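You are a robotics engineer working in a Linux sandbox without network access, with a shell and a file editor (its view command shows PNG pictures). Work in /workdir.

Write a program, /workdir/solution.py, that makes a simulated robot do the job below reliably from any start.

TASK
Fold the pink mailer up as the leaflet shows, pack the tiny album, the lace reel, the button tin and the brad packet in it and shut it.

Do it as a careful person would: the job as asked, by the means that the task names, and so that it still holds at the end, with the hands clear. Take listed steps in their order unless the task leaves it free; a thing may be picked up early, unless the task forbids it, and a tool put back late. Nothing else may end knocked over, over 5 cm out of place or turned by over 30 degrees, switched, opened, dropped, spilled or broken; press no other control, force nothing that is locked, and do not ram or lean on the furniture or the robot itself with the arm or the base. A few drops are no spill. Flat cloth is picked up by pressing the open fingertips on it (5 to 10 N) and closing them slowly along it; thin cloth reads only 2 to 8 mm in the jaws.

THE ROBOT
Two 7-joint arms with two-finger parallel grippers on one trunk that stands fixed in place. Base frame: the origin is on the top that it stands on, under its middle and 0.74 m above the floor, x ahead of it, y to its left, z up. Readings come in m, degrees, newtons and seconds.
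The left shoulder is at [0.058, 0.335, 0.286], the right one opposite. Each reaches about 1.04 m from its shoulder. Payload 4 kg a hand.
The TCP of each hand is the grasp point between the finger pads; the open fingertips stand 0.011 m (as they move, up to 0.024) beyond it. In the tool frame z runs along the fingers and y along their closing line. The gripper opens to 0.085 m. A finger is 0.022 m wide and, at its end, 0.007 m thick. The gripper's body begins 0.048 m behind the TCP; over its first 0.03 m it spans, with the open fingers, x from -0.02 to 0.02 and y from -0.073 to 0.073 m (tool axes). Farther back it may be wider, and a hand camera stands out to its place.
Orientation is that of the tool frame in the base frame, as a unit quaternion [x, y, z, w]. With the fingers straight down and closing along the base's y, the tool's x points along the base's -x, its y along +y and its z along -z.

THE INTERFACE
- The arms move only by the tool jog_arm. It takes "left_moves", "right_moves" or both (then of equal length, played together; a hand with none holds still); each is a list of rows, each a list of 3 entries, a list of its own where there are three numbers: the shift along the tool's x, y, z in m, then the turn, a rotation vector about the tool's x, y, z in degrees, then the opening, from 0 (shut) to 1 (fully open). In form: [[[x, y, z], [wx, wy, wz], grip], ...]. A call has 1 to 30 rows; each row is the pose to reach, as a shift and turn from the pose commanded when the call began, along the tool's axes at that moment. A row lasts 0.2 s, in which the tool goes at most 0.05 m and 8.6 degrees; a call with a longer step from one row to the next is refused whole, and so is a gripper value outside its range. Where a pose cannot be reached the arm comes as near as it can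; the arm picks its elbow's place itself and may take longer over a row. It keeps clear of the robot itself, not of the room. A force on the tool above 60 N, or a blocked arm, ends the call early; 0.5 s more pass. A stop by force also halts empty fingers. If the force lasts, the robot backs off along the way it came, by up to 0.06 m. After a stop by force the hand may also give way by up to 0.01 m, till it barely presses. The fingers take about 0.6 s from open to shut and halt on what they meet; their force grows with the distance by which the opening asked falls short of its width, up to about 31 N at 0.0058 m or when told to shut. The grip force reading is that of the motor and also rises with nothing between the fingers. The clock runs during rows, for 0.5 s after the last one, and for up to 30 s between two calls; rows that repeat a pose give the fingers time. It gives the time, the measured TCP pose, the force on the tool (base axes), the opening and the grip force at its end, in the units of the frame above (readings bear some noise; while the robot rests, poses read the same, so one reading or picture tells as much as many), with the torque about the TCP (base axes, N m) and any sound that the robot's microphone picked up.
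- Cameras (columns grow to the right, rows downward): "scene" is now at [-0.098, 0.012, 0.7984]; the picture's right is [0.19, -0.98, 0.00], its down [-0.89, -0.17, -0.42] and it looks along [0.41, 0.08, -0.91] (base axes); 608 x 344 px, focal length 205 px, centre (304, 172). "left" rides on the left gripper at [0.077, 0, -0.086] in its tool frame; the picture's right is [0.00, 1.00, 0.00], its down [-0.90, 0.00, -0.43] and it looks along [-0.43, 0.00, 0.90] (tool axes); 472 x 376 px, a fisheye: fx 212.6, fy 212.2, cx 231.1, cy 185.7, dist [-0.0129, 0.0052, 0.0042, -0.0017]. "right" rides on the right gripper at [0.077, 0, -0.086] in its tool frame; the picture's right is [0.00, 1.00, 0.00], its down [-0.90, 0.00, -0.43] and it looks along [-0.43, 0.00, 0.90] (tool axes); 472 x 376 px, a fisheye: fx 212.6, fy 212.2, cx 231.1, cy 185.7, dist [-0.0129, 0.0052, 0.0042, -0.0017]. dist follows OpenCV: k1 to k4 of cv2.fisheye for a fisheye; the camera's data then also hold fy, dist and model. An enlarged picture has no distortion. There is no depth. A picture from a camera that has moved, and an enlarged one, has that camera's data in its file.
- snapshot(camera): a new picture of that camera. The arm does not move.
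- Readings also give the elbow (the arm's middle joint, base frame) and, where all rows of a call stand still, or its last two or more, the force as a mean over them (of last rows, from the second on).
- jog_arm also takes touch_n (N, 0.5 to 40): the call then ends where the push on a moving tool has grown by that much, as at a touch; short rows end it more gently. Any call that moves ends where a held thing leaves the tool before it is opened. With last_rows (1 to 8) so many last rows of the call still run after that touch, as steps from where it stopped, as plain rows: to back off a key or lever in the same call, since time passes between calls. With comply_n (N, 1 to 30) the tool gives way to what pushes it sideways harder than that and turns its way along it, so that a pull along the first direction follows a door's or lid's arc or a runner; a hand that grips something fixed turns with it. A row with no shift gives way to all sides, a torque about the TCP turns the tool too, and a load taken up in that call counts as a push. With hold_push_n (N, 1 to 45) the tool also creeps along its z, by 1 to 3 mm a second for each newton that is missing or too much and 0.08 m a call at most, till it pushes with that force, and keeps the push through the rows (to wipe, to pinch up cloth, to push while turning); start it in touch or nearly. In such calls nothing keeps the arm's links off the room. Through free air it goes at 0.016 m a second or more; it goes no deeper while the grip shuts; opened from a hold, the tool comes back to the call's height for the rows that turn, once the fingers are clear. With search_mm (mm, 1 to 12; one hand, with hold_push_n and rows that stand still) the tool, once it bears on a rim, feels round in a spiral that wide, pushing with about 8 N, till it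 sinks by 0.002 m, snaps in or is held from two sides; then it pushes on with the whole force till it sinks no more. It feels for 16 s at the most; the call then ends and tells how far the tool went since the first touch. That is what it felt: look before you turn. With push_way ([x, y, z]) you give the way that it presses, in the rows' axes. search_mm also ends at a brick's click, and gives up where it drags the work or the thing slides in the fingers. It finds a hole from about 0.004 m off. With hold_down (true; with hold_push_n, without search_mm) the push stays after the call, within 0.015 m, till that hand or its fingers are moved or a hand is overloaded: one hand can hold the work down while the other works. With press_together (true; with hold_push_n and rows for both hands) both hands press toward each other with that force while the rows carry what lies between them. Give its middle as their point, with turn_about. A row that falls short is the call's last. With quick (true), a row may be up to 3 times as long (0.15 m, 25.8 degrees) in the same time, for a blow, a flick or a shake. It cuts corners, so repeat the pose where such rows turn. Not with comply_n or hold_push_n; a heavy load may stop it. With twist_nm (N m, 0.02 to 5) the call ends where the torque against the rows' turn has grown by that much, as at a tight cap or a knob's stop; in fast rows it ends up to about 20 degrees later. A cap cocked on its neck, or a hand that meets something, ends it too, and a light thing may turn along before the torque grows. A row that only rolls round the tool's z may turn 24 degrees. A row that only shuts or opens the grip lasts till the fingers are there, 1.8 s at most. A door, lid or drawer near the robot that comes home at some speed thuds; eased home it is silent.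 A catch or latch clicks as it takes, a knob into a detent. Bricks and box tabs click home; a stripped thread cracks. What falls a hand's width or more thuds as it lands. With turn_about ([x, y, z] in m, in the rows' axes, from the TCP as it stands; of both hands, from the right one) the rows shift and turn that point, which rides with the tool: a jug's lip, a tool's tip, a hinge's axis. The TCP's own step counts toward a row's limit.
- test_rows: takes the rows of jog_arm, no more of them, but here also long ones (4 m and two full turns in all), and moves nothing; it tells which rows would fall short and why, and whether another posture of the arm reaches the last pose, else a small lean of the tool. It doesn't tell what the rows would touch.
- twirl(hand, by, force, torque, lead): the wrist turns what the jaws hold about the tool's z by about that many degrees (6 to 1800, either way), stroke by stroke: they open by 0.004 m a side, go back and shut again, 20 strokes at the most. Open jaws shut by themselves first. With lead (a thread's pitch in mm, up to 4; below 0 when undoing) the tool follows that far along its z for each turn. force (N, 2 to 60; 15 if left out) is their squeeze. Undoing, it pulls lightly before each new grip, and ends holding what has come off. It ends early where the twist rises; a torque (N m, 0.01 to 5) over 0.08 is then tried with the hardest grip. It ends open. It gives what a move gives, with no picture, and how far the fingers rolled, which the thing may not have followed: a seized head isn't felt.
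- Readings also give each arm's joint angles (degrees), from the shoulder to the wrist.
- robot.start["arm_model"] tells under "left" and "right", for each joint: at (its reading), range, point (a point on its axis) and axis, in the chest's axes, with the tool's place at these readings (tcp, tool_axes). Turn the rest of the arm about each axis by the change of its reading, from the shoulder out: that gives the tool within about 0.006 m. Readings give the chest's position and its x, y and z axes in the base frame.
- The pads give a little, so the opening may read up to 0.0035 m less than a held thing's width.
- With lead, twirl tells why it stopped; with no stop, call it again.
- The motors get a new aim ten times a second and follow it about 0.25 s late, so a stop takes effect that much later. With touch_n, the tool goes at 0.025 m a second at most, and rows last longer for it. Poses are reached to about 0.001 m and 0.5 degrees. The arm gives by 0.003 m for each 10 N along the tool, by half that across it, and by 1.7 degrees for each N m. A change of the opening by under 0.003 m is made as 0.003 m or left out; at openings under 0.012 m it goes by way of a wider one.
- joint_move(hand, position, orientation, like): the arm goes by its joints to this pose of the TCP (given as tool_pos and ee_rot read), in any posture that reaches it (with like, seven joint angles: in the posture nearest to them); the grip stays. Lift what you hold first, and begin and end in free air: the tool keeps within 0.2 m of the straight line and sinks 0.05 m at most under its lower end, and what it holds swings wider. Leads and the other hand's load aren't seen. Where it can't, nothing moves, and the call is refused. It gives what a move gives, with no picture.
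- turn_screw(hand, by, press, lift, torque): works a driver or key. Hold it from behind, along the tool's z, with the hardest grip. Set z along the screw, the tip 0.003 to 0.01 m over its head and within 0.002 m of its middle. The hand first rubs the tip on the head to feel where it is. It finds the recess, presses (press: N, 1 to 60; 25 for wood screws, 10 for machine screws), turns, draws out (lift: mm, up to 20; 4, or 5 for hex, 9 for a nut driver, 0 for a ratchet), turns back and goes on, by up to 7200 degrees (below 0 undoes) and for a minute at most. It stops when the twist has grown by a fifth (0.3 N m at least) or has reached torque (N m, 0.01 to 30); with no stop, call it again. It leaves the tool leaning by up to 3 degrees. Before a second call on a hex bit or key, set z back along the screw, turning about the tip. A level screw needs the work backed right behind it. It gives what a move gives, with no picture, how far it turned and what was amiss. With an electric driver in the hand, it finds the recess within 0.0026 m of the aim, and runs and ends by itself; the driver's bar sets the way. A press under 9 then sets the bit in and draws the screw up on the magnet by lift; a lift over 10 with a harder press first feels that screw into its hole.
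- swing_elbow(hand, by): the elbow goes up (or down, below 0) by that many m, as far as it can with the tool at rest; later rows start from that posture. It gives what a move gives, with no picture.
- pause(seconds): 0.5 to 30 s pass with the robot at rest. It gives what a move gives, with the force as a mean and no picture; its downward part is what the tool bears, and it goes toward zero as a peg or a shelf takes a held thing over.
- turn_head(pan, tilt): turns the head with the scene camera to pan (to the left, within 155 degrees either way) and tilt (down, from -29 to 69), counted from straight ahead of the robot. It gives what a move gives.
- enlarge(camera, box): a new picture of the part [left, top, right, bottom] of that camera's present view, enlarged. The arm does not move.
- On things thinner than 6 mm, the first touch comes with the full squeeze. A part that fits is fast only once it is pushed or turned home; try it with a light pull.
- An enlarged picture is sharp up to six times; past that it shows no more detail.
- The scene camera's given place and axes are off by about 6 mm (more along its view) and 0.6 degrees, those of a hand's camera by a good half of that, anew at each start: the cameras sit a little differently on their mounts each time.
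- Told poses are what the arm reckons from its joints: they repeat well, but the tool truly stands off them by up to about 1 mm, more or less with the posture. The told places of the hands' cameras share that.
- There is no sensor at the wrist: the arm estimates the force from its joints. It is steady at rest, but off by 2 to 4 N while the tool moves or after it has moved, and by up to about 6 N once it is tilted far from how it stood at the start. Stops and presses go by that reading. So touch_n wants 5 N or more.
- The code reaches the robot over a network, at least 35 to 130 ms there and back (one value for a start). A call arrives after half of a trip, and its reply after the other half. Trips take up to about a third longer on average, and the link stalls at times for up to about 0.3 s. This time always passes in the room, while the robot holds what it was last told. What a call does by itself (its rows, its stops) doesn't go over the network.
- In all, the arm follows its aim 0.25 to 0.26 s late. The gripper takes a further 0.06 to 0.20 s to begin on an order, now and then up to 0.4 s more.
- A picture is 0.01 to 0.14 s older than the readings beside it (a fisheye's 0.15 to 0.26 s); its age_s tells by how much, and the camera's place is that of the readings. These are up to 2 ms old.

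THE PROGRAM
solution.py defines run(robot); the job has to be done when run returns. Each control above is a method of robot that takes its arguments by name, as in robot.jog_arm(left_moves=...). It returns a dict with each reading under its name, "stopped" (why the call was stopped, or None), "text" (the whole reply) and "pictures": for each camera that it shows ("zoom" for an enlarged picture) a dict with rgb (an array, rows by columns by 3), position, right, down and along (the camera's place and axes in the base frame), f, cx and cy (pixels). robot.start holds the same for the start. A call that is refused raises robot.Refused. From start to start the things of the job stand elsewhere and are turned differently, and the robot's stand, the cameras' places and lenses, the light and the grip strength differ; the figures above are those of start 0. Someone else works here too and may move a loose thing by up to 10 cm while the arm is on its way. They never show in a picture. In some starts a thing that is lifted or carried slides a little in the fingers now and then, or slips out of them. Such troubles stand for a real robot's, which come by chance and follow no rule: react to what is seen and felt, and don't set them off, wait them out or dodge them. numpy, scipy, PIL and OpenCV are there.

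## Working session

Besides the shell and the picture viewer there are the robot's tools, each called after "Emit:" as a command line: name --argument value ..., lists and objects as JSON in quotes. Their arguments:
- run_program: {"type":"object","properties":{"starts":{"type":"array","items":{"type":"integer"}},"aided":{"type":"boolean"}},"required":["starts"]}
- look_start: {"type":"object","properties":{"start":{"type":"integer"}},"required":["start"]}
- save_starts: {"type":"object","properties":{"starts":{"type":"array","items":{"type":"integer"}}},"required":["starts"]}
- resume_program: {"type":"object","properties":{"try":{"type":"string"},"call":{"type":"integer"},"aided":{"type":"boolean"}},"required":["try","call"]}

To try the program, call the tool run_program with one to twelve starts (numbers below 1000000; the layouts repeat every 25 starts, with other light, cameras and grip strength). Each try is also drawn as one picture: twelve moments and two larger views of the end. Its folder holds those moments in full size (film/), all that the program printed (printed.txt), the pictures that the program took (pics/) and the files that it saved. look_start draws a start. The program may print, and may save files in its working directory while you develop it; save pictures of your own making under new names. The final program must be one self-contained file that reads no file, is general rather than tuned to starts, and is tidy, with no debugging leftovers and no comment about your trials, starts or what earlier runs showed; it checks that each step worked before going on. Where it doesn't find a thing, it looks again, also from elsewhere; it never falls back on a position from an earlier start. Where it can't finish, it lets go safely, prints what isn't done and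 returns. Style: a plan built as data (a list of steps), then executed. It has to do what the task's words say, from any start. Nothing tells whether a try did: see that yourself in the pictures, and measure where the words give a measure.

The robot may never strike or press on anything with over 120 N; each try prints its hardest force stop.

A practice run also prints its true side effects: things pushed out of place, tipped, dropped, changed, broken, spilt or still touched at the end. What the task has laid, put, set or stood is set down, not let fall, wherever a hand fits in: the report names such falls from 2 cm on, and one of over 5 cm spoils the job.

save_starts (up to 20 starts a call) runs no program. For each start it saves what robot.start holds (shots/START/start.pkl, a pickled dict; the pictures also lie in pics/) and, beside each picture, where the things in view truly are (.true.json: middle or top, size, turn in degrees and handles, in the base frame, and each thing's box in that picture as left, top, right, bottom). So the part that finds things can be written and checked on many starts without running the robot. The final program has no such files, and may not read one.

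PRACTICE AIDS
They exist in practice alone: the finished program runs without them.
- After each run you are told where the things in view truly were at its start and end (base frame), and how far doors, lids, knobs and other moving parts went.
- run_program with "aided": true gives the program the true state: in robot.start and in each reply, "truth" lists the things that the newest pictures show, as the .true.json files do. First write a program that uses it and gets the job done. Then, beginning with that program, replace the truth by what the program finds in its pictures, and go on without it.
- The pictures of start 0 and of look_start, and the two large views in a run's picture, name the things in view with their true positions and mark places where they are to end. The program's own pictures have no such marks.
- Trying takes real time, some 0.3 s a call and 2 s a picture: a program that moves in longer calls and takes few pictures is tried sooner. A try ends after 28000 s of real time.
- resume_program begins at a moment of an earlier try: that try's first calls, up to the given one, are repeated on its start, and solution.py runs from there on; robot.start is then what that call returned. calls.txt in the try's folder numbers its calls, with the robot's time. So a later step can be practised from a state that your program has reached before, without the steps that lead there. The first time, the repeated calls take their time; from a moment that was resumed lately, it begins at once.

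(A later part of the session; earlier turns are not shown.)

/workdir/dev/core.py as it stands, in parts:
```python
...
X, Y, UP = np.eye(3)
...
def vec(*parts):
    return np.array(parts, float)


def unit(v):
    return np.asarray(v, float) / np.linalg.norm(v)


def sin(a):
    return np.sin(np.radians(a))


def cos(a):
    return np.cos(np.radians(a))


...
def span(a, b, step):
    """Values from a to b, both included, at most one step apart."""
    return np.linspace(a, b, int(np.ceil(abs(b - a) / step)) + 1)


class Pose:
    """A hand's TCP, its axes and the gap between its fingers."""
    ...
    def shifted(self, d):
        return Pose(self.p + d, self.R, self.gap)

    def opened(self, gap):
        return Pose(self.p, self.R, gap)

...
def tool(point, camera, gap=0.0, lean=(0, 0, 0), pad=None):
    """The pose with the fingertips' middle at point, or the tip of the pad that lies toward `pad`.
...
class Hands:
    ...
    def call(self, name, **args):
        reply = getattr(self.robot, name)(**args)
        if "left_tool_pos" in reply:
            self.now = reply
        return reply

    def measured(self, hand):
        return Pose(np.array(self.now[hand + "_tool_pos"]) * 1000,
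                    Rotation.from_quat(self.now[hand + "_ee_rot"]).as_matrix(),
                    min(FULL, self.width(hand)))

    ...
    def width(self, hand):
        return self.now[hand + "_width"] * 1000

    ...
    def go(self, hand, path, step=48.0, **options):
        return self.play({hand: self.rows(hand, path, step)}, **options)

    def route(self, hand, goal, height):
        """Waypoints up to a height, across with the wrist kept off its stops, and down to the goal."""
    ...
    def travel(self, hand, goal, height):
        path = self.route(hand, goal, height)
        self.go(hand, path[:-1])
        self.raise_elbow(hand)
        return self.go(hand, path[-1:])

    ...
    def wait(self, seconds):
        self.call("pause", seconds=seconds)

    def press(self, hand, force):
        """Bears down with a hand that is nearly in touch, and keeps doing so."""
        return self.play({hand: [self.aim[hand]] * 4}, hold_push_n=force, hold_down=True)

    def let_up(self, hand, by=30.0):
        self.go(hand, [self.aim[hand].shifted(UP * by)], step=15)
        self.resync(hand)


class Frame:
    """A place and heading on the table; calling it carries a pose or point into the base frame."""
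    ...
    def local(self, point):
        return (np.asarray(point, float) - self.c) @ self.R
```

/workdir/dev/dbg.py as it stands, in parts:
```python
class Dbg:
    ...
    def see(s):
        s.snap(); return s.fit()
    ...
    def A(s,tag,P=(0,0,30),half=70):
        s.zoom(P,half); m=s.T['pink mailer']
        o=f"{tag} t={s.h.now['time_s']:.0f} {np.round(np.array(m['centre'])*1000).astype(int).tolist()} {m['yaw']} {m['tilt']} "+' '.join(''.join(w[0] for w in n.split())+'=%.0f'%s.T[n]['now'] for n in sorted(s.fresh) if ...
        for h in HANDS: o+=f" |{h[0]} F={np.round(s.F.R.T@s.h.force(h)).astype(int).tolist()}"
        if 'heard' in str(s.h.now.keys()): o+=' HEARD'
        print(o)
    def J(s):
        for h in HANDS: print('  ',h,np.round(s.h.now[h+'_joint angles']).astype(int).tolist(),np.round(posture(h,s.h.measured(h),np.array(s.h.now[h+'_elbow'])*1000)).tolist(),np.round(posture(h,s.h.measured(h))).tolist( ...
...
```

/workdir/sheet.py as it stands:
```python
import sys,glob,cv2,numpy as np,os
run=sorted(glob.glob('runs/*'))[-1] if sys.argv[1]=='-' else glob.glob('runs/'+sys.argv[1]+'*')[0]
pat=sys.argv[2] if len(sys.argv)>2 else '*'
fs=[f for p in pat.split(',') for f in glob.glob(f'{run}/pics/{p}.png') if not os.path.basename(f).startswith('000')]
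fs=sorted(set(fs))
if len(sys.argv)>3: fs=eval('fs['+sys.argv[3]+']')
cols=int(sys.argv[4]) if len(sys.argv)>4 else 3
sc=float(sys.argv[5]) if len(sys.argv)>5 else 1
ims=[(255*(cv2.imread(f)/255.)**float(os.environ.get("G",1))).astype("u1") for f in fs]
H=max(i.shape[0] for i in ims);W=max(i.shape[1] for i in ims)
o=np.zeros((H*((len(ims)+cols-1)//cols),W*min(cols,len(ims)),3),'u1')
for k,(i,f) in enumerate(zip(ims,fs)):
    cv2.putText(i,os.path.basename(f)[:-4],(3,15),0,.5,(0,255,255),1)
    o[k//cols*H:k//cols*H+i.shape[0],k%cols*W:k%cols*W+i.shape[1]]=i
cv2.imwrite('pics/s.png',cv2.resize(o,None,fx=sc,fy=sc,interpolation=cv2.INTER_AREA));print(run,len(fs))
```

```bash
cd /workdir; cat > dev/e3.py <<'E'
def run(robot):
    d=Dbg(robot); h=d.h; d.see()
    def shot(n):
        r=h.call('snapshot',camera='scene'); c=r['pictures']['scene']; a=h.measured('right'); p=(a.p-a.R[:,2]*90)/1000-c['position']; z=p@c['along']
        u=c['cx']+c['f']*(p@c['right'])/z; v=c['cy']+c['f']*(p@c['down'])/z
        c=h.call('enlarge',camera='scene',box=[int(u-70),int(v-40),int(u+70),int(v+40)])['pictures']['zoom']
        ax=0 if abs(a.R[:,0]@p)<abs(a.R[:,1]@p) else 1
        zz,ww=np.meshgrid(np.arange(-220,40,.4),np.arange(-110,110,.4))
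        P=(a.p+zz[...,None]*a.R[:,2]+ww[...,None]*a.R[:,ax])/1000-c['position']; z=P@c['along']
        im=cv2.remap(c['rgb'][...,::-1].copy(),(c['cx']+c['f']*(P@c['right'])/z).astype('f4'),(c['cy']+c['f']*(P@c['down'])/z).astype('f4'),cv2.INTER_CUBIC)
        im=(255*(im/255.)**.6).astype('u1')
        for k in range(-220,40,20): cv2.line(im,(int((k+220)*2.5),0),(int((k+220)*2.5),550),(0,255,0) if k%100 else (0,0,255))
        for k in range(-100,110,20): cv2.line(im,(0,int((k+110)*2.5)),(650,int((k+110)*2.5)),(0,255,0) if k%100 else (0,0,255))
        cv2.imwrite(f'hand{n}.png',im)
    h.travel('left',tool((400,400,300),X,0),300)
    n=0
    for ax,g in ((0,0),(1,0),(1,40),(1,85)):
        p=vec(380,90,230); view=unit(p-Y*90-d.scene['position']*1000); side=unit(np.cross(view,Y)); side*=np.sign(side[0])
        x=side if ax==0 else view*-1
        z=unit(np.cross(side,view)); z*=np.sign(z[1])
        a=Pose(p,np.column_stack([x,np.cross(z,x),z]),g)
        h.go('right',h.route('right',a,230)+[a]*4); shot(n); n+=1
E
cat dev/core.py dev/dbg.py dev/e3.py > solution.py
```

```text
(no output)
```

Emit:
run_program --starts '[13]'

```text
start 13: the program crashed; ended at 0 s after 1 calls; force stops 0; side effects: none; picture: runs/032_start13/film.png
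truly, at the start (base frame, m): pink mailer middle [0.298, -0.162, 0.002], turned 100.0 degrees; tiny album middle [0.271, 0.174, 0.014], turned 132.0 degrees; pink mailer inside top [0.294, -0.163, 0.003], turned 100.0 degrees; lace reel middle [0.218, 0.24, 0.014], turned 129.0 degrees; button tin middle [0.349, 0.236, 0.014], turned 121.0 degrees; brad packet middle [0.298, 0.3, 0.013], turned 125.0 degrees; pink mailer right front ear middle [0.37, -0.012, 0.002], turned to -0.0 degrees (shut 90.0, open 0.0); pink mailer right outer wall middle [0.273, -0.024, 0.002], turned to 0.0 degrees (shut 90.0, open 0.0); pink mailer front wall middle [0.395, -0.144, 0.002], turned to 0.0 degrees (shut 90.0, open 0.0); pink mailer right wall top middle [0.266, 0.012, 0.002], turned to 0.0 degrees (shut 90.0, open 0.0); pink mailer right inner wall middle [0.26, 0.046, 0.002], turned to 0.0 degrees (shut 90.0, open 0.0); wooden goods platter middle [0.285, 0.236, 0.005], turned 129.0 degrees; pink mailer right back ear middle [0.178, -0.047, 0.002], turned to 0.0 degrees (shut 90.0, open 0.0); pink mailer back wall middle [0.201, -0.18, 0.002], turned to -0.0 degrees (shut 90.0, open 0.0); pink mailer left front ear middle [0.419, -0.277, 0.002], turned to -0.0 degrees (shut 90.0, open 0.0); pink mailer left outer wall middle [0.324, -0.301, 0.002], turned to 0.0 degrees (shut 90.0, open 0.0)
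truly, at the end (base frame, m): pink mailer middle [0.298, -0.162, 0.002], turned 100.0 degrees; tiny album middle [0.271, 0.174, 0.014], turned 132.0 degrees; pink mailer inside top [0.294, -0.163, 0.003], turned 100.0 degrees; lace reel middle [0.218, 0.24, 0.014], turned 129.0 degrees; button tin middle [0.349, 0.236, 0.014], turned 121.0 degrees; brad packet middle [0.298, 0.3, 0.013], turned 125.0 degrees; pink mailer right front ear middle [0.37, -0.012, 0.002], turned to -0.0 degrees (shut 90.0, open 0.0); pink mailer right outer wall middle [0.273, -0.024, 0.002], turned to 0.0 degrees (shut 90.0, open 0.0); pink mailer front wall middle [0.395, -0.144, 0.002], turned to 0.0 degrees (shut 90.0, open 0.0); pink mailer right wall top middle [0.266, 0.012, 0.002], turned to 0.0 degrees (shut 90.0, open 0.0); pink mailer right inner wall middle [0.26, 0.046, 0.002], turned to 0.0 degrees (shut 90.0, open 0.0); wooden goods platter middle [0.285, 0.236, 0.005], turned 129.0 degrees; pink mailer right back ear middle [0.178, -0.047, 0.002], turned to 0.0 degrees (shut 90.0, open 0.0); pink mailer back wall middle [0.201, -0.18, 0.002], turned to -0.0 degrees (shut 90.0, open 0.0); pink mailer left front ear middle [0.419, -0.277, 0.002], turned to -0.0 degrees (shut 90.0, open 0.0); pink mailer left outer wall middle [0.324, -0.301, 0.002], turned to 0.0 degrees (shut 90.0, open 0.0)
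truly, parts that move: pink mailer right front ear turns from 90 (shut) to 0 (open) degrees: -0 at the start, -0 to -0 on the way, -0 at the end; pink mailer right outer wall turns from 90 (shut) to 0 (open) degrees: 0 at the start, 0 to 0 on the way, 0 at the end; pink mailer front wall turns from 90 (shut) to 0 (open) degrees: 0 at the start, 0 to 0 on the way, 0 at the end; pink mailer right wall top turns from 90 (shut) to 0 (open) degrees: 0 at the start, 0 to 0 on the way, 0 at the end; pink mailer right inner wall turns from 90 (shut) to 0 (open) degrees: 0 at the start, 0 to 0 on the way, 0 at the end; pink mailer right back ear turns from 90 (shut) to 0 (open) degrees: 0 at the start, 0 to 0 on the way, 0 at the end; pink mailer back wall turns from 90 (shut) to 0 (open) degrees: -0 at the start, -0 to -0 on the way, -0 at the end; pink mailer left front ear turns from 90 (shut) to 0 (open) degrees: -0 at the start, -0 to -0 on the way, -0 at the end
Traceback (most recent call last):
  File "solution.py", line 275, in run
    d=Dbg(robot); h=d.h; d.see()
                         ~~~~~^^
  File "solution.py", line 253, in see
    s.snap(); return s.fit()
                     ~~~~~^^
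  File "solution.py", line 246, in fit
    A=[(0,0)];B=[s.T['pink mailer']['centre'][:2]]
                 ~~~^^^^^^^^^^^^^^^
KeyError: 'pink mailer'
```

Emit:
run_program --starts '[13]' --aided true

```text
start 13: the program ran to its end; ended at 28 s after 16 calls; force stops 0; side effects: none; picture: runs/033_start13/film.png
truly, at the start (base frame, m): pink mailer middle [0.298, -0.162, 0.002], turned 100.0 degrees; tiny album middle [0.271, 0.174, 0.014], turned 132.0 degrees; pink mailer inside top [0.294, -0.163, 0.003], turned 100.0 degrees; lace reel middle [0.218, 0.24, 0.014], turned 129.0 degrees; button tin middle [0.349, 0.236, 0.014], turned 121.0 degrees; brad packet middle [0.298, 0.3, 0.013], turned 125.0 degrees; pink mailer right front ear middle [0.37, -0.012, 0.002], turned to -0.0 degrees (shut 90.0, open 0.0); pink mailer right outer wall middle [0.273, -0.024, 0.002], turned to 0.0 degrees (shut 90.0, open 0.0); pink mailer front wall middle [0.395, -0.144, 0.002], turned to 0.0 degrees (shut 90.0, open 0.0); pink mailer right wall top middle [0.266, 0.012, 0.002], turned to 0.0 degrees (shut 90.0, open 0.0); pink mailer right inner wall middle [0.26, 0.046, 0.002], turned to 0.0 degrees (shut 90.0, open 0.0); wooden goods platter middle [0.285, 0.236, 0.005], turned 129.0 degrees; pink mailer right back ear middle [0.178, -0.047, 0.002], turned to 0.0 degrees (shut 90.0, open 0.0); pink mailer back wall middle [0.201, -0.18, 0.002], turned to -0.0 degrees (shut 90.0, open 0.0); pink mailer left front ear middle [0.419, -0.277, 0.002], turned to -0.0 degrees (shut 90.0, open 0.0); pink mailer left outer wall middle [0.324, -0.301, 0.002], turned to 0.0 degrees (shut 90.0, open 0.0)
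truly, at the end (base frame, m): pink mailer middle [0.298, -0.162, 0.002], turned 100.0 degrees; tiny album middle [0.271, 0.174, 0.014], turned 132.0 degrees; pink mailer inside top [0.294, -0.163, 0.003], turned 100.0 degrees; lace reel middle [0.218, 0.24, 0.014], turned 129.0 degrees; button tin middle [0.349, 0.236, 0.014], turned 121.0 degrees; brad packet middle [0.298, 0.3, 0.013], turned 125.0 degrees; pink mailer right front ear middle [0.37, -0.012, 0.002], turned to -0.0 degrees (shut 90.0, open 0.0); pink mailer right inner wall middle [0.26, 0.046, 0.002], turned to 0.0 degrees (shut 90.0, open 0.0); pink mailer right wall top middle [0.266, 0.012, 0.002], turned to 0.0 degrees (shut 90.0, open 0.0); pink mailer right outer wall middle [0.273, -0.024, 0.002], turned to 0.0 degrees (shut 90.0, open 0.0); wooden goods platter middle [0.285, 0.236, 0.005], turned 129.0 degrees; pink mailer front wall middle [0.395, -0.144, 0.002], turned to 0.0 degrees (shut 90.0, open 0.0); pink mailer right back ear middle [0.178, -0.047, 0.002], turned to 0.0 degrees (shut 90.0, open 0.0); pink mailer back wall middle [0.201, -0.18, 0.002], turned to -0.0 degrees (shut 90.0, open 0.0); pink mailer right lid wing middle [0.082, -0.079, 0.002], turned to 0.0 degrees (shut 90.0, open 0.0); pink mailer left front ear middle [0.419, -0.277, 0.002], turned to -0.0 degrees (shut 90.0, open 0.0)
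truly, parts that move: pink mailer right front ear turns from 90 (shut) to 0 (open) degrees: -0 at the start, -0 to -0 on the way, -0 at the end; pink mailer right outer wall turns from 90 (shut) to 0 (open) degrees: 0 at the start, 0 to 0 on the way, 0 at the end; pink mailer front wall turns from 90 (shut) to 0 (open) degrees: 0 at the start, 0 to 0 on the way, 0 at the end; pink mailer right wall top turns from 90 (shut) to 0 (open) degrees: 0 at the start, 0 to 0 on the way, 0 at the end; pink mailer right inner wall turns from 90 (shut) to 0 (open) degrees: 0 at the start, 0 to 0 on the way, 0 at the end; pink mailer right back ear turns from 90 (shut) to 0 (open) degrees: 0 at the start, 0 to 0 on the way, 0 at the end; pink mailer back wall turns from 90 (shut) to 0 (open) degrees: -0 at the start, -0 to -0 on the way, -0 at the end; pink mailer left front ear turns from 90 (shut) to 0 (open) degrees: -0 at the start, -0 to -0 on the way, -0 at the end
```

```bash
cd /workdir; python3 - <<'E'
import cv2,glob,numpy as np
r=sorted(glob.glob('runs/*'))[-1]
im=[cv2.imread(f) for f in sorted(glob.glob(r+'/**/hand?.png',recursive=True))]
cv2.imwrite('pics/s.png',np.vstack([np.hstack(im[:2]),np.hstack(im[2:])]))
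E
```

```text
(no output)
```

View /workdir/pics/s.png

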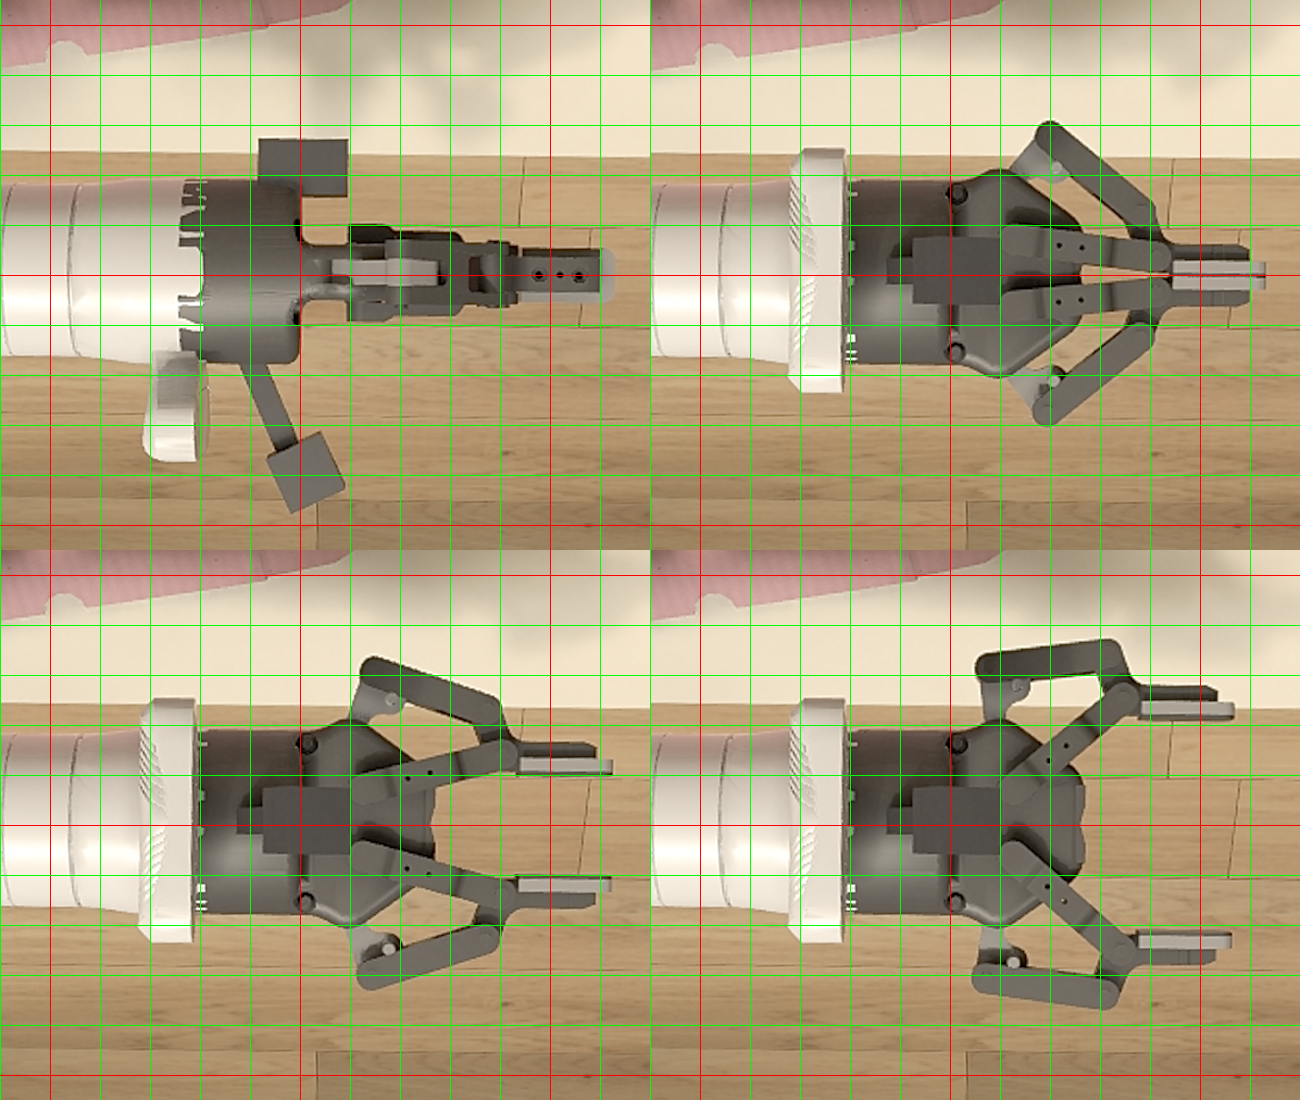

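```bash
cd /workdir; tail -3 runs/030*/calls.txt; cat > dev/e3.py <<'E'
def arc(hinge,out,a,r): return np.asarray(hinge,float)+out*r*cos(a)+UP*r*sin(a)
def drag(d):
    h=d.h; F=d.see()
    h.travel('right',tool((450,-480,150),-Y,0),150)
    grip=lambda g,z=32: tool((-35,-73,z),-X,g,-Y*8)
    h.travel('left',F(grip(50,90)),110); h.go('left',[F(grip(50)),F(grip(0))]+[F(grip(0))]*3); d.A('pinched'); print(h.width('left'))
    way=[(F.c[0],F.c[1],F.yaw),(360,-170,120),(385,-160,160),(395,-150,210),(400,-140,270)]
    path=[]
    for a,b in zip(way,way[1:]):
        for t in np.linspace(0,1,9)[1:]: path.append(Frame(*(np.array(a)*(1-t)+np.array(b)*t))(grip(0)))
    h.go('left',path,step=25); d.see(); d.A('dragged',half=100); d.J()
    h.go('left',[h.aim['left'].opened(40)]*3+[h.aim['left'].opened(40).shifted(UP*70)])
def back(d):
    h=d.h; F=d.see()
    h.travel('left',F(tool((-215,0,4),-X,0,-X*8)),100); h.press('left',25); F=d.see(); d.A('held',half=100)
    hinge=vec(128,66.5,0)
    push=lambda a,r=148,dx=0: F(tool(arc(hinge,Y,a,r)+X*dx,-X,0,X*45))
    h.travel('right',push(-15,dx=50),100); d.J()
    h.go('right',[push(a) for a in span(-15,60,10)]); d.A('60',half=100)
    h.go('right',[push(a) for a in span(60,152,10)]); d.A('152',half=100); d.J()
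    h.wait(15)
    h.go('right',[push(a) for a in span(152,60,10)]+[push(60,dx=70)]); d.A('free',half=100)
    h.let_up('left')
def run(robot):
    d=Dbg(robot); drag(d); back(d)
E
cat dev/core.py dev/dbg.py dev/e3.py > solution.py
```

```text
17 33.5 s jog_arm
18 33.6 s enlarge
19 35.3 s jog_arm
```

Emit:
resume_program --try "030_start13" --call 19 --aided true

```text
start 13: the program ran to its end; ended at 97 s after 30 calls; force stops 0; side effects: none; picture: runs/034_start13/film.png
truly, at the start (base frame, m): pink mailer middle [0.298, -0.162, 0.002], turned 100.0 degrees; tiny album middle [0.271, 0.174, 0.014], turned 132.0 degrees; pink mailer inside top [0.294, -0.163, 0.003], turned 100.0 degrees; lace reel middle [0.218, 0.24, 0.014], turned 129.0 degrees; button tin middle [0.349, 0.236, 0.014], turned 121.0 degrees; brad packet middle [0.298, 0.3, 0.013], turned 125.0 degrees; pink mailer right front ear middle [0.37, -0.012, 0.002], turned to -0.0 degrees (shut 90.0, open 0.0); pink mailer right outer wall middle [0.273, -0.024, 0.002], turned to 0.0 degrees (shut 90.0, open 0.0); pink mailer front wall middle [0.395, -0.144, 0.002], turned to 0.0 degrees (shut 90.0, open 0.0); pink mailer right wall top middle [0.266, 0.012, 0.002], turned to 0.0 degrees (shut 90.0, open 0.0); pink mailer right inner wall middle [0.26, 0.046, 0.002], turned to 0.0 degrees (shut 90.0, open 0.0); wooden goods platter middle [0.285, 0.236, 0.005], turned 129.0 degrees; pink mailer right back ear middle [0.178, -0.047, 0.002], turned to 0.0 degrees (shut 90.0, open 0.0); pink mailer back wall middle [0.201, -0.18, 0.002], turned to -0.0 degrees (shut 90.0, open 0.0); pink mailer left front ear middle [0.419, -0.277, 0.002], turned to -0.0 degrees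 (shut 90.0, open 0.0); pink mailer left outer wall middle [0.324, -0.301, 0.002], turned to 0.0 degrees (shut 90.0, open 0.0)
truly, at the end (base frame, m): pink mailer middle [0.402, -0.14, 0.002], turned -89.0 degrees; tiny album middle [0.271, 0.174, 0.014], turned 132.0 degrees; pink mailer inside top [0.406, -0.14, 0.004], turned -89.0 degrees; lace reel middle [0.218, 0.24, 0.014], turned 129.0 degrees; button tin middle [0.349, 0.236, 0.014], turned 121.0 degrees; brad packet middle [0.298, 0.3, 0.013], turned 125.0 degrees; pink mailer left inner wall middle [0.398, 0.072, 0.002], turned to 0.4 degrees (shut 90.0, open 0.0); pink mailer left wall top middle [0.399, 0.037, 0.002], turned to 0.4 degrees (shut 90.0, open 0.0); pink mailer left outer wall middle [0.399, 0.001, 0.002], turned to -0.9 degrees (shut 90.0, open 0.0); pink mailer left front ear middle [0.319, -0.007, 0.031], turned to -10.5 degrees (shut 90.0, open 0.0); pink mailer left back ear middle [0.497, -0.003, 0.002], turned to 1.1 degrees (shut 90.0, open 0.0); pink mailer right back ear middle [0.501, -0.273, 0.001], turned to 0.4 degrees (shut 90.0, open 0.0); pink mailer right lid wing middle [0.601, -0.258, -0.005], turned to 0.8 degrees (shut 90.0, open 0.0); pink mailer right inner wall middle [0.405, -0.352, 0.002], turned to 0.2 degrees (shut 90.0, open 0.0); wooden goods platter middle [0.285, 0.236, 0.005], turned 129.0 degrees; pink mailer right wall top middle [0.404, -0.317, 0.002], turned to 0.2 degrees (shut 90.0, open 0.0)
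truly, parts that move: pink mailer right front ear turns from 90 (shut) to 0 (open) degrees: -0 at the start, -22 to -0 on the way, -10.5 at the end; pink mailer right outer wall turns from 90 (shut) to 0 (open) degrees: 0 at the start, -0.5 to 0.1 on the way, -0.5 at the end; pink mailer front wall turns from 90 (shut) to 0 (open) degrees: 0 at the start, 0 to 145.7 on the way, 74.3 at the end; pink mailer right wall top turns from 90 (shut) to 0 (open) degrees: 0 at the start, 0 to 0.2 on the way, 0.2 at the end; pink mailer right inner wall turns from 90 (shut) to 0 (open) degrees: 0 at the start, 0 to 0.2 on the way, 0.2 at the end; pink mailer right back ear turns from 90 (shut) to 0 (open) degrees: 0 at the start, 0 to 0.4 on the way, 0.4 at the end; pink mailer back wall turns from 90 (shut) to 0 (open) degrees: -0 at the start, -0.5 to -0 on the way, -0.5 at the end; pink mailer left front ear turns from 90 (shut) to 0 (open) degrees: -0 at the start, -22 to -0 on the way, -10.5 at the end
pinched t=45 [301, -164, 2] 100.0 0 fw=82 lfe=-10 rfe=-10 |l F=[-1, 1, 2] |r F=[1, 0, 0]
2.7
dragged t=52 [398, -140, 2] -90.0 0 fw=82 lfe=-10 rfe=-10 |l F=[-1, 2, 3] |r F=[-1, 0, 0]
   left [96, 53, 56, 98, -47, 50, -114] [495.0, 50.0, 115.0] [495.0, 39.0, 163.0]
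   right [-5, 24, 22, 104, -11, 54, -58] [463.0, 54.0, -59.0] [463.0, 53.0, -69.0]
held t=61 [399, -140, 2] -90.0 0 fw=75 lfe=-10 |l F=[-3, -5, 25] |r F=[-1, 0, 0]
   left [48, 39, 22, 117, -44, 29, -82] [399.0, 28.0, 83.0] [399.0, 22.0, 107.0]
   right [-29, 70, -15, 71, -31, 63, 132] [601.0, 62.0, 131.0] [601.0, 69.0, 140.0]
60 t=74 [402, -140, 2] -89.0 0 lfe=-10 |l F=[-4, -4, 25] |r F=[-1, 4, -1]
152 t=76 [402, -140, 2] -89.0 0 fw=74 lfe=-10 rfe=-10 |l F=[-4, -4, 25] |r F=[-2, 3, -1]
   left [48, 39, 22, 117, -44, 29, -82] [400.0, 29.0, 83.0] [400.0, 22.0, 107.0]
   right [-48, 42, -21, 129, -38, 43, 155] [328.0, 42.0, 154.0] [328.0, 52.0, 169.0]
free t=96 [402, -140, 2] -89.0 0 lfe=-10 |l F=[-3, -4, 24] |r F=[-3, 4, 0]
```

```bash
cd /workdir; python3 sheet.py 034 '*zoom*' -5: 3 1; tail -n +30 runs/034*/calls.txt | tr '\n' ';'
```

```text
runs/034_start13 5
30 52.7 s enlarge;31 54.7 s jog_arm;32 54.8 s snapshot;33 56.7 s jog_arm;34 58.3 s swing_elbow;35 59.3 s jog_arm;36 60.7 s jog_arm;37 60.8 s snapshot;38 60.8 s enlarge;39 66.4 s jog_arm;40 68.2 s swing_elbow;41 70.1 s jog_arm;42 73.5 s jog_arm;43 73.5 s enlarge;44 76.3 s jog_arm;45 76.4 s enlarge;46 92.0 s pause;47 95.9 s jog_arm;48 96.0 s enlarge;49 97.0 s jog_arm;
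```

View /workdir/pics/s.png

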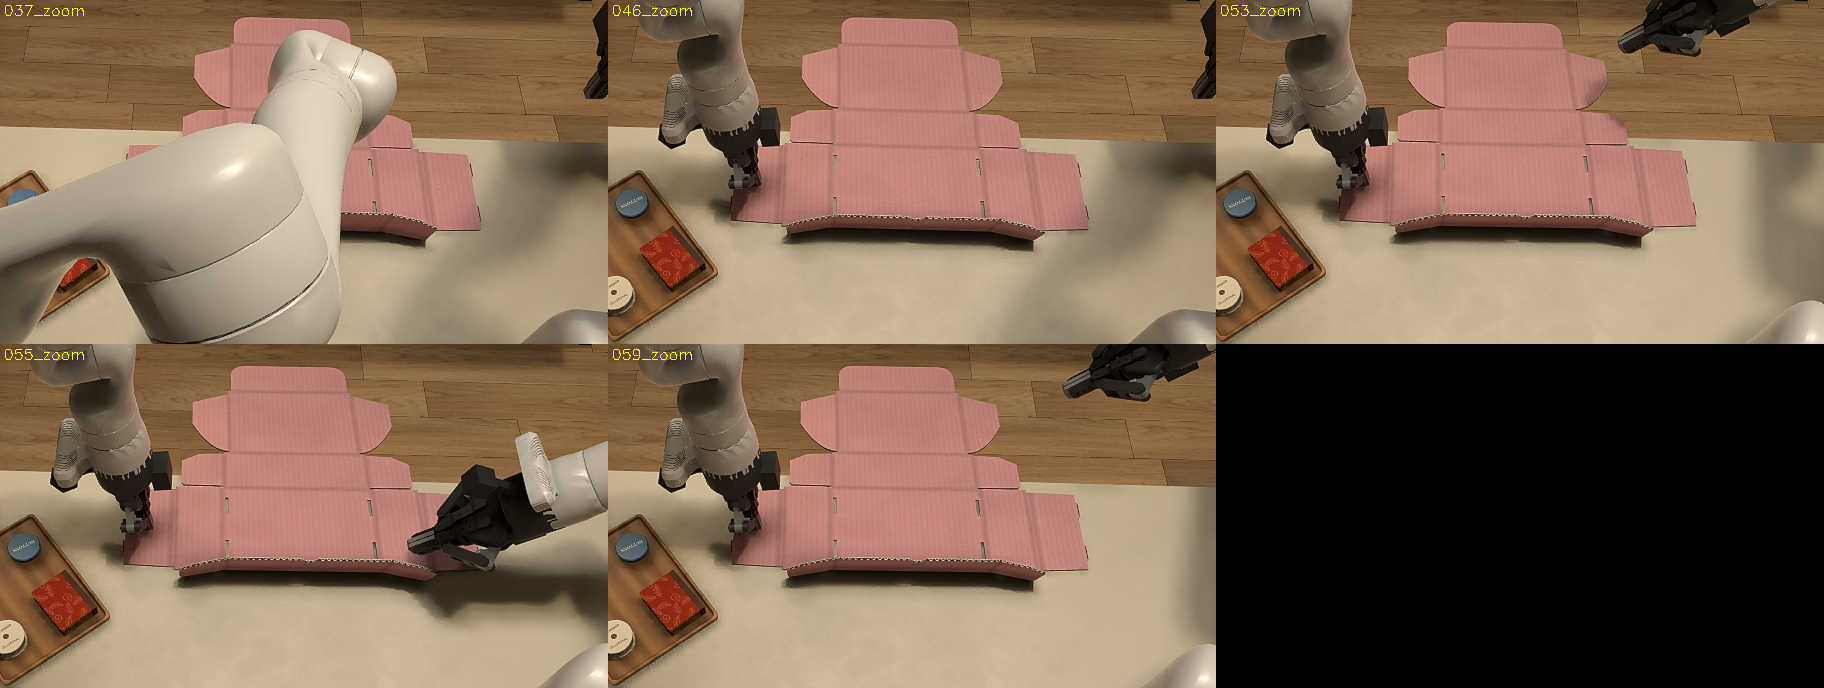

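```bash
cd /workdir; cat > dev/e4.py <<'E'
def arc(hinge,out,a,r): return np.asarray(hinge,float)+out*r*cos(a)+UP*r*sin(a)
def run(robot):
    d=Dbg(robot); h=d.h; F=d.see()
    hinge=vec(128,66.5,0)
    push=lambda a,r=148,dx=0: F(tool(arc(hinge,Y,a,r)+X*dx,-X,0,X*45))
    d.A('s',(130,210,0),30); print(F.local(h.measured('right').tip))
    for a in (-15,-8,0,8,16,30):
        h.go('right',[push(a)]*2,step=15); d.A(a,(130,210,0),30); print(F.local(h.measured('right').tip))
E
cat dev/core.py dev/dbg.py dev/e4.py > solution.py
```

```text
(no output)
```

Emit:
resume_program --try "034_start13" --call 41 --aided true

```text
start 13: the program ran to its end; ended at 80 s after 14 calls; force stops 0; side effects: swap box right dust is still touched; swap box left inner is still touched; picture: runs/035_start13/film.png
truly, at the start (base frame, m): pink mailer middle [0.298, -0.162, 0.002], turned 100.0 degrees; tiny album middle [0.271, 0.174, 0.014], turned 132.0 degrees; pink mailer inside top [0.294, -0.163, 0.003], turned 100.0 degrees; lace reel middle [0.218, 0.24, 0.014], turned 129.0 degrees; button tin middle [0.349, 0.236, 0.014], turned 121.0 degrees; brad packet middle [0.298, 0.3, 0.013], turned 125.0 degrees; pink mailer right front ear middle [0.37, -0.012, 0.002], turned to -0.0 degrees (shut 90.0, open 0.0); pink mailer right outer wall middle [0.273, -0.024, 0.002], turned to 0.0 degrees (shut 90.0, open 0.0); pink mailer front wall middle [0.395, -0.144, 0.002], turned to 0.0 degrees (shut 90.0, open 0.0); pink mailer right wall top middle [0.266, 0.012, 0.002], turned to 0.0 degrees (shut 90.0, open 0.0); pink mailer right inner wall middle [0.26, 0.046, 0.002], turned to 0.0 degrees (shut 90.0, open 0.0); wooden goods platter middle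 [0.285, 0.236, 0.005], turned 129.0 degrees; pink mailer right back ear middle [0.178, -0.047, 0.002], turned to 0.0 degrees (shut 90.0, open 0.0); pink mailer back wall middle [0.201, -0.18, 0.002], turned to -0.0 degrees (shut 90.0, open 0.0); pink mailer left front ear middle [0.419, -0.277, 0.002], turned to -0.0 degrees (shut 90.0, open 0.0); pink mailer left outer wall middle [0.324, -0.301, 0.002], turned to 0.0 degrees (shut 90.0, open 0.0)
truly, at the end (base frame, m): pink mailer middle [0.402, -0.133, 0.048], turned -89.0 degrees; tiny album middle [0.271, 0.174, 0.014], turned 132.0 degrees; pink mailer inside top [0.406, -0.133, 0.049], turned -89.0 degrees; lace reel middle [0.218, 0.24, 0.014], turned 129.0 degrees; button tin middle [0.349, 0.236, 0.014], turned 121.0 degrees; brad packet middle [0.298, 0.3, 0.013], turned 125.0 degrees; pink mailer left inner wall middle [0.399, 0.073, 0.001], turned to 6.0 degrees (shut 90.0, open 0.0); pink mailer right lid wing middle [0.601, -0.245, 0.086], turned to 3.2 degrees (shut 90.0, open 0.0); pink mailer left wall top middle [0.399, 0.037, 0.002], turned to 6.0 degrees (shut 90.0, open 0.0); pink mailer left outer wall middle [0.4, 0.002, 0.009], turned to 5.0 degrees (shut 90.0, open 0.0); pink mailer right back ear middle [0.501, -0.261, 0.088], turned to 0.1 degrees (shut 90.0, open 0.0); pink mailer left front ear middle [0.32, 0.002, 0.035], turned to -10.5 degrees (shut 90.0, open 0.0); pink mailer left back ear middle [0.498, -0.002, 0.01], turned to 2.8 degrees (shut 90.0, open 0.0); pink mailer lid middle [0.598, -0.13, 0.05], turned to -0.2 degrees (shut 90.0, open 0.0); pink mailer back wall middle [0.501, -0.132, 0.048], turned to 1.1 degrees (shut 90.0, open 0.0); pink mailer tuck flap middle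 [0.692, -0.128, 0.051], turned to 0.0 degrees (shut 90.0, open 0.0)
truly, parts that move: pink mailer right front ear turns from 90 (shut) to 0 (open) degrees: -0 at the start, -10.5 to -0 on the way, -10.5 at the end; pink mailer right outer wall turns from 90 (shut) to 0 (open) degrees: 0 at the start, 0 to 0.1 on the way, 0.1 at the end; pink mailer front wall turns from 90 (shut) to 0 (open) degrees: 0 at the start, 0 to 82 on the way, 74.7 at the end; pink mailer right wall top turns from 90 (shut) to 0 (open) degrees: 0 at the start, 0 to 0 on the way, -0 at the end; pink mailer right inner wall turns from 90 (shut) to 0 (open) degrees: 0 at the start, 0 to 0 on the way, -0 at the end; pink mailer right back ear turns from 90 (shut) to 0 (open) degrees: 0 at the start, 0 to 0.1 on the way, 0.1 at the end; pink mailer back wall turns from 90 (shut) to 0 (open) degrees: -0 at the start, -0.5 to 1.1 on the way, 1.1 at the end; pink mailer left front ear turns from 90 (shut) to 0 (open) degrees: -0 at the start, -10.5 to -0 on the way, -10.5 at the end
s t=70 [399, -140, 2] -90.0 0 lfe=-10 |l F=[-3, -5, 25] |r F=[0, 3, -2]
[175.56962021 212.12175936 -36.59623928]
-15 t=72 [399, -140, 2] -90.0 0 lfe=-10 |l F=[-3, -5, 25] |r F=[5, 4, 0]
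[133.24349942 211.08272772 -38.26891496]
-8 t=73 [401, -139, 9] -89.0 3 lbe=2 lfe=-10 low=2 rlw=2 |l F=[-3, -4, 25] |r F=[2, 5, -2]
[130.920835   214.22549565 -20.54702023]
0 t=74 [402, -139, 19] -89.0 7 lbe=2 lfe=-10 liw=2 low=2 lwt=2 rlw=2 |l F=[-3, -4, 25] |r F=[1, 3, -1]
[ 1.28989265e+02  2.14881184e+02 -1.15971907e-01]
8 t=77 [402, -138, 26] -89.0 9 lbe=2 lfe=-10 liw=3 low=3 lwt=3 rlw=3 |l F=[-3, -4, 25] |r F=[-1, 2, 0]
[128.0892647  213.3811839   19.18402809]
16 t=78 [402, -136, 34] -89.0 12 lbe=2 lfe=-10 liw=4 low=4 lwt=4 rlw=3 |l F=[-3, -4, 25] |r F=[-1, 2, -2]
[128.1892647  208.6811839   39.48402809]
30 t=79 [402, -133, 48] -89.0 17 lbe=3 lfe=-10 liw=6 low=5 lwt=6 rlw=3 |l F=[-3, -4, 25] |r F=[-1, 4, -1]
[128.7892647  194.4811839   72.98402809]
```

```bash
cd /workdir; python3 sheet.py - '*zoom*' -7:-1 3 .8
```

```text
runs/035_start13 6
```

View /workdir/pics/s.png

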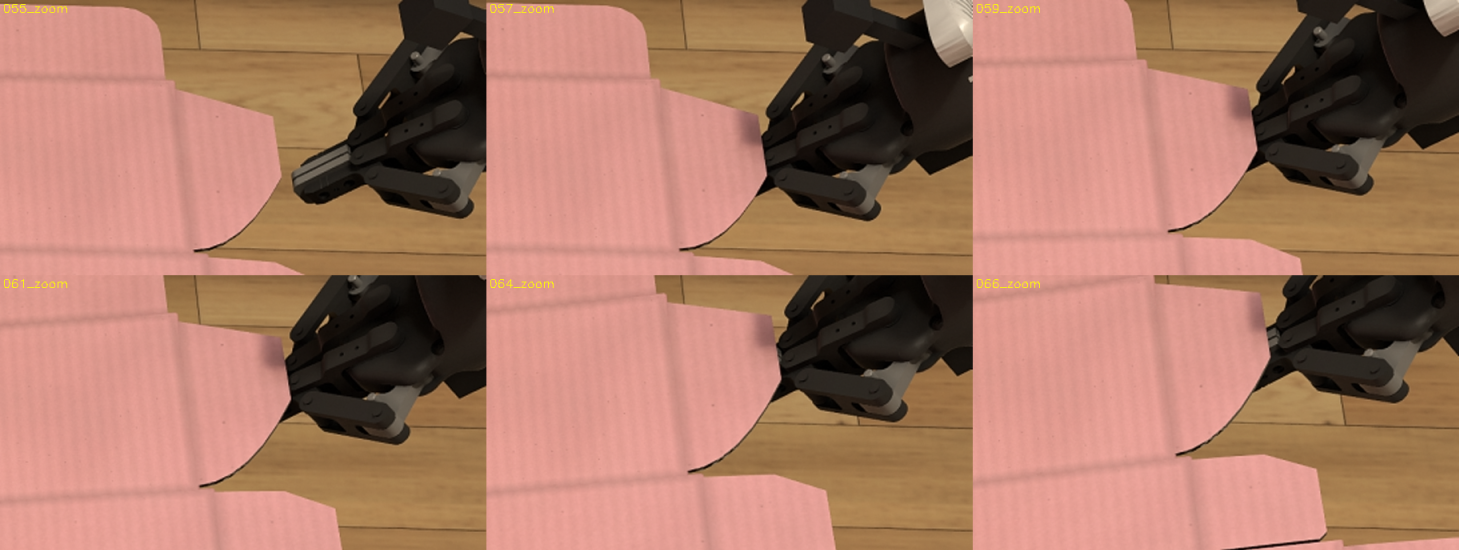

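```bash
cd /workdir; cat > dev/e3.py <<'E'
def arc(hinge,out,a,r): return np.asarray(hinge,float)+out*r*cos(a)+UP*r*sin(a)
def back(d):
    h=d.h; F=d.see()
    h.travel('left',F(tool((-30,-22,4),-X,0,-Y*6-X*14)),100); h.press('left',20); F=d.see(); d.A('held',half=100)
    hinge=vec(125,66.5,0)
    push=lambda a,r=148,dx=0: F(tool(arc(hinge,Y,a,r)+X*dx,-X,0,X*45))
    h.travel('right',push(-12,dx=55),100); d.J()
    h.go('right',[push(a) for a in span(-12,50,10)]); d.A('50',half=100)
    h.go('right',[push(a) for a in span(50,100,10)]); d.A('100',half=100); d.J()
    h.go('right',[push(a) for a in span(100,35,10)]); d.A('35',half=100)
    h.let_up('left')
    h.travel('left',F(tool((-212,0,4),-X,0,-X*8)),100); h.press('left',35); F=d.see(); d.A('held',half=100)
    h.go('right',[push(a) for a in span(35,152,10)]); d.A('152',half=100); d.J()
    h.wait(15)
    h.go('right',[push(a) for a in span(152,60,10)]+[push(60,dx=70)]); d.A('free',half=100)
    h.let_up('left')
def run(robot):
    d=Dbg(robot); back(d)
E
cat dev/core.py dev/dbg.py dev/e3.py > solution.py
```

```text
(no output)
```

Emit:
resume_program --try "034_start13" --call 31 --aided true

```text
start 13: the program ran to its end; ended at 107 s after 28 calls; force stops 0; side effects: none; picture: runs/036_start13/film.png
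truly, at the start (base frame, m): pink mailer middle [0.298, -0.162, 0.002], turned 100.0 degrees; tiny album middle [0.271, 0.174, 0.014], turned 132.0 degrees; pink mailer inside top [0.294, -0.163, 0.003], turned 100.0 degrees; lace reel middle [0.218, 0.24, 0.014], turned 129.0 degrees; button tin middle [0.349, 0.236, 0.014], turned 121.0 degrees; brad packet middle [0.298, 0.3, 0.013], turned 125.0 degrees; pink mailer right front ear middle [0.37, -0.012, 0.002], turned to -0.0 degrees (shut 90.0, open 0.0); pink mailer right outer wall middle [0.273, -0.024, 0.002], turned to 0.0 degrees (shut 90.0, open 0.0); pink mailer front wall middle [0.395, -0.144, 0.002], turned to 0.0 degrees (shut 90.0, open 0.0); pink mailer right wall top middle [0.266, 0.012, 0.002], turned to 0.0 degrees (shut 90.0, open 0.0); pink mailer right inner wall middle [0.26, 0.046, 0.002], turned to 0.0 degrees (shut 90.0, open 0.0); wooden goods platter middle [0.285, 0.236, 0.005], turned 129.0 degrees; pink mailer right back ear middle [0.178, -0.047, 0.002], turned to 0.0 degrees (shut 90.0, open 0.0); pink mailer back wall middle [0.201, -0.18, 0.002], turned to -0.0 degrees (shut 90.0, open 0.0); pink mailer left front ear middle [0.419, -0.277, 0.002], turned to -0.0 degrees (shut 90.0, open 0.0); pink mailer left outer wall middle [0.324, -0.301, 0.002], turned to 0.0 degrees (shut 90.0, open 0.0)
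truly, at the end (base frame, m): pink mailer middle [0.404, -0.139, 0.012], turned -87.0 degrees; tiny album middle [0.271, 0.174, 0.014], turned 132.0 degrees; pink mailer inside top [0.408, -0.139, 0.013], turned -87.0 degrees; lace reel middle [0.218, 0.24, 0.014], turned 129.0 degrees; button tin middle [0.349, 0.236, 0.014], turned 121.0 degrees; brad packet middle [0.298, 0.3, 0.013], turned 125.0 degrees; pink mailer left inner wall middle [0.394, 0.073, 0.012], turned to 0.2 degrees (shut 90.0, open 0.0); pink mailer left wall top middle [0.396, 0.038, 0.012], turned to -0.2 degrees (shut 90.0, open 0.0); pink mailer left outer wall middle [0.397, 0.002, 0.012], turned to 0.0 degrees (shut 90.0, open 0.0); pink mailer left front ear middle [0.322, -0.008, 0.052], turned to -10.5 degrees (shut 90.0, open 0.0); pink mailer left back ear middle [0.494, 0.0, 0.002], turned to 0.1 degrees (shut 90.0, open 0.0); pink mailer right back ear middle [0.507, -0.269, 0.001], turned to 0.1 degrees (shut 90.0, open 0.0); pink mailer right lid wing middle [0.606, -0.249, 0.008], turned to 26.2 degrees (shut 90.0, open 0.0); pink mailer right inner wall middle [0.413, -0.351, 0.012], turned to -0.0 degrees (shut 90.0, open 0.0); pink mailer right wall top middle [0.412, -0.316, 0.012], turned to -0.0 degrees (shut 90.0, open 0.0); wooden goods platter middle [0.285, 0.236, 0.005], turned 129.0 degrees
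truly, parts that move: pink mailer right front ear turns from 90 (shut) to 0 (open) degrees: -0 at the start, -10.5 to -0 on the way, -10.5 at the end; pink mailer right outer wall turns from 90 (shut) to 0 (open) degrees: 0 at the start, 0 to 0.2 on the way, 0.1 at the end; pink mailer front wall turns from 90 (shut) to 0 (open) degrees: 0 at the start, 0 to 82 on the way, 74 at the end; pink mailer right wall top turns from 90 (shut) to 0 (open) degrees: 0 at the start, 0 to 0 on the way, -0 at the end; pink mailer right inner wall turns from 90 (shut) to 0 (open) degrees: 0 at the start, 0 to 0 on the way, -0 at the end; pink mailer right back ear turns from 90 (shut) to 0 (open) degrees: 0 at the start, 0 to 0.1 on the way, 0.1 at the end; pink mailer back wall turns from 90 (shut) to 0 (open) degrees: -0 at the start, -0.5 to 7.4 on the way, 7.4 at the end; pink mailer left front ear turns from 90 (shut) to 0 (open) degrees: -0 at the start, -10.5 to -0 on the way, -10.5 at the end
held t=60 [399, -141, 2] -90.0 0 fw=75 lfe=-10 rfe=-10 |l F=[-5, -5, 19] |r F=[-1, 0, 0]
   left [58, 44, 10, 104, -32, 21, -113] [461.0, 20.0, 116.0] [461.0, 18.0, 130.0]
   right [-30, 70, -15, 70, -30, 64, 132] [602.0, 63.0, 131.0] [602.0, 69.0, 140.0]
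50 t=72 [403, -139, 2] -87.0 0 bw=7 fw=74 lfe=-10 rfe=-10 rlw=26 |l F=[-4, -4, 20] |r F=[-1, 3, 0]
100 t=74 [403, -139, 2] -87.0 0 bw=7 fw=74 lfe=-10 rfe=-10 |l F=[-4, -3, 19] |r F=[-2, 3, -1]
   left [58, 44, 10, 104, -32, 20, -113] [460.0, 20.0, 116.0] [460.0, 18.0, 131.0]
   right [-39, 36, -21, 110, -36, 59, 135] [429.0, 58.0, 134.0] [429.0, 66.0, 145.0]
35 t=77 [403, -139, 2] -87.0 0 bw=7 fw=74 lfe=-10 l=-2 rfe=-10 rlw=26 |l F=[-4, -3, 19] |r F=[-1, 3, 0]
held t=82 [403, -139, 2] -87.0 0 bw=7 lfe=-10 rlw=26 |l F=[-6, -7, 34] |r F=[-1, 3, 0]
152 t=86 [403, -139, 2] -87.0 0 fw=74 lfe=-10 rfe=-10 |l F=[-6, -7, 34] |r F=[-1, 3, 0]
   left [41, 38, 12, 116, -33, 26, -92] [402.0, 25.0, 95.0] [402.0, 23.0, 108.0]
   right [-45, 42, -20, 126, -36, 45, 153] [344.0, 44.0, 152.0] [344.0, 54.0, 166.0]
free t=106 [403, -139, 2] -87.0 0 lfe=-10 rlw=26 |l F=[-6, -7, 34] |r F=[-1, 4, 0]
```

```bash
cd /workdir; python3 sheet.py - '*zoom*' -6: 3 1; tail -1 runs/036*/calls.txt
```

```text
runs/036_start13 6
59 106.5 s jog_arm
```

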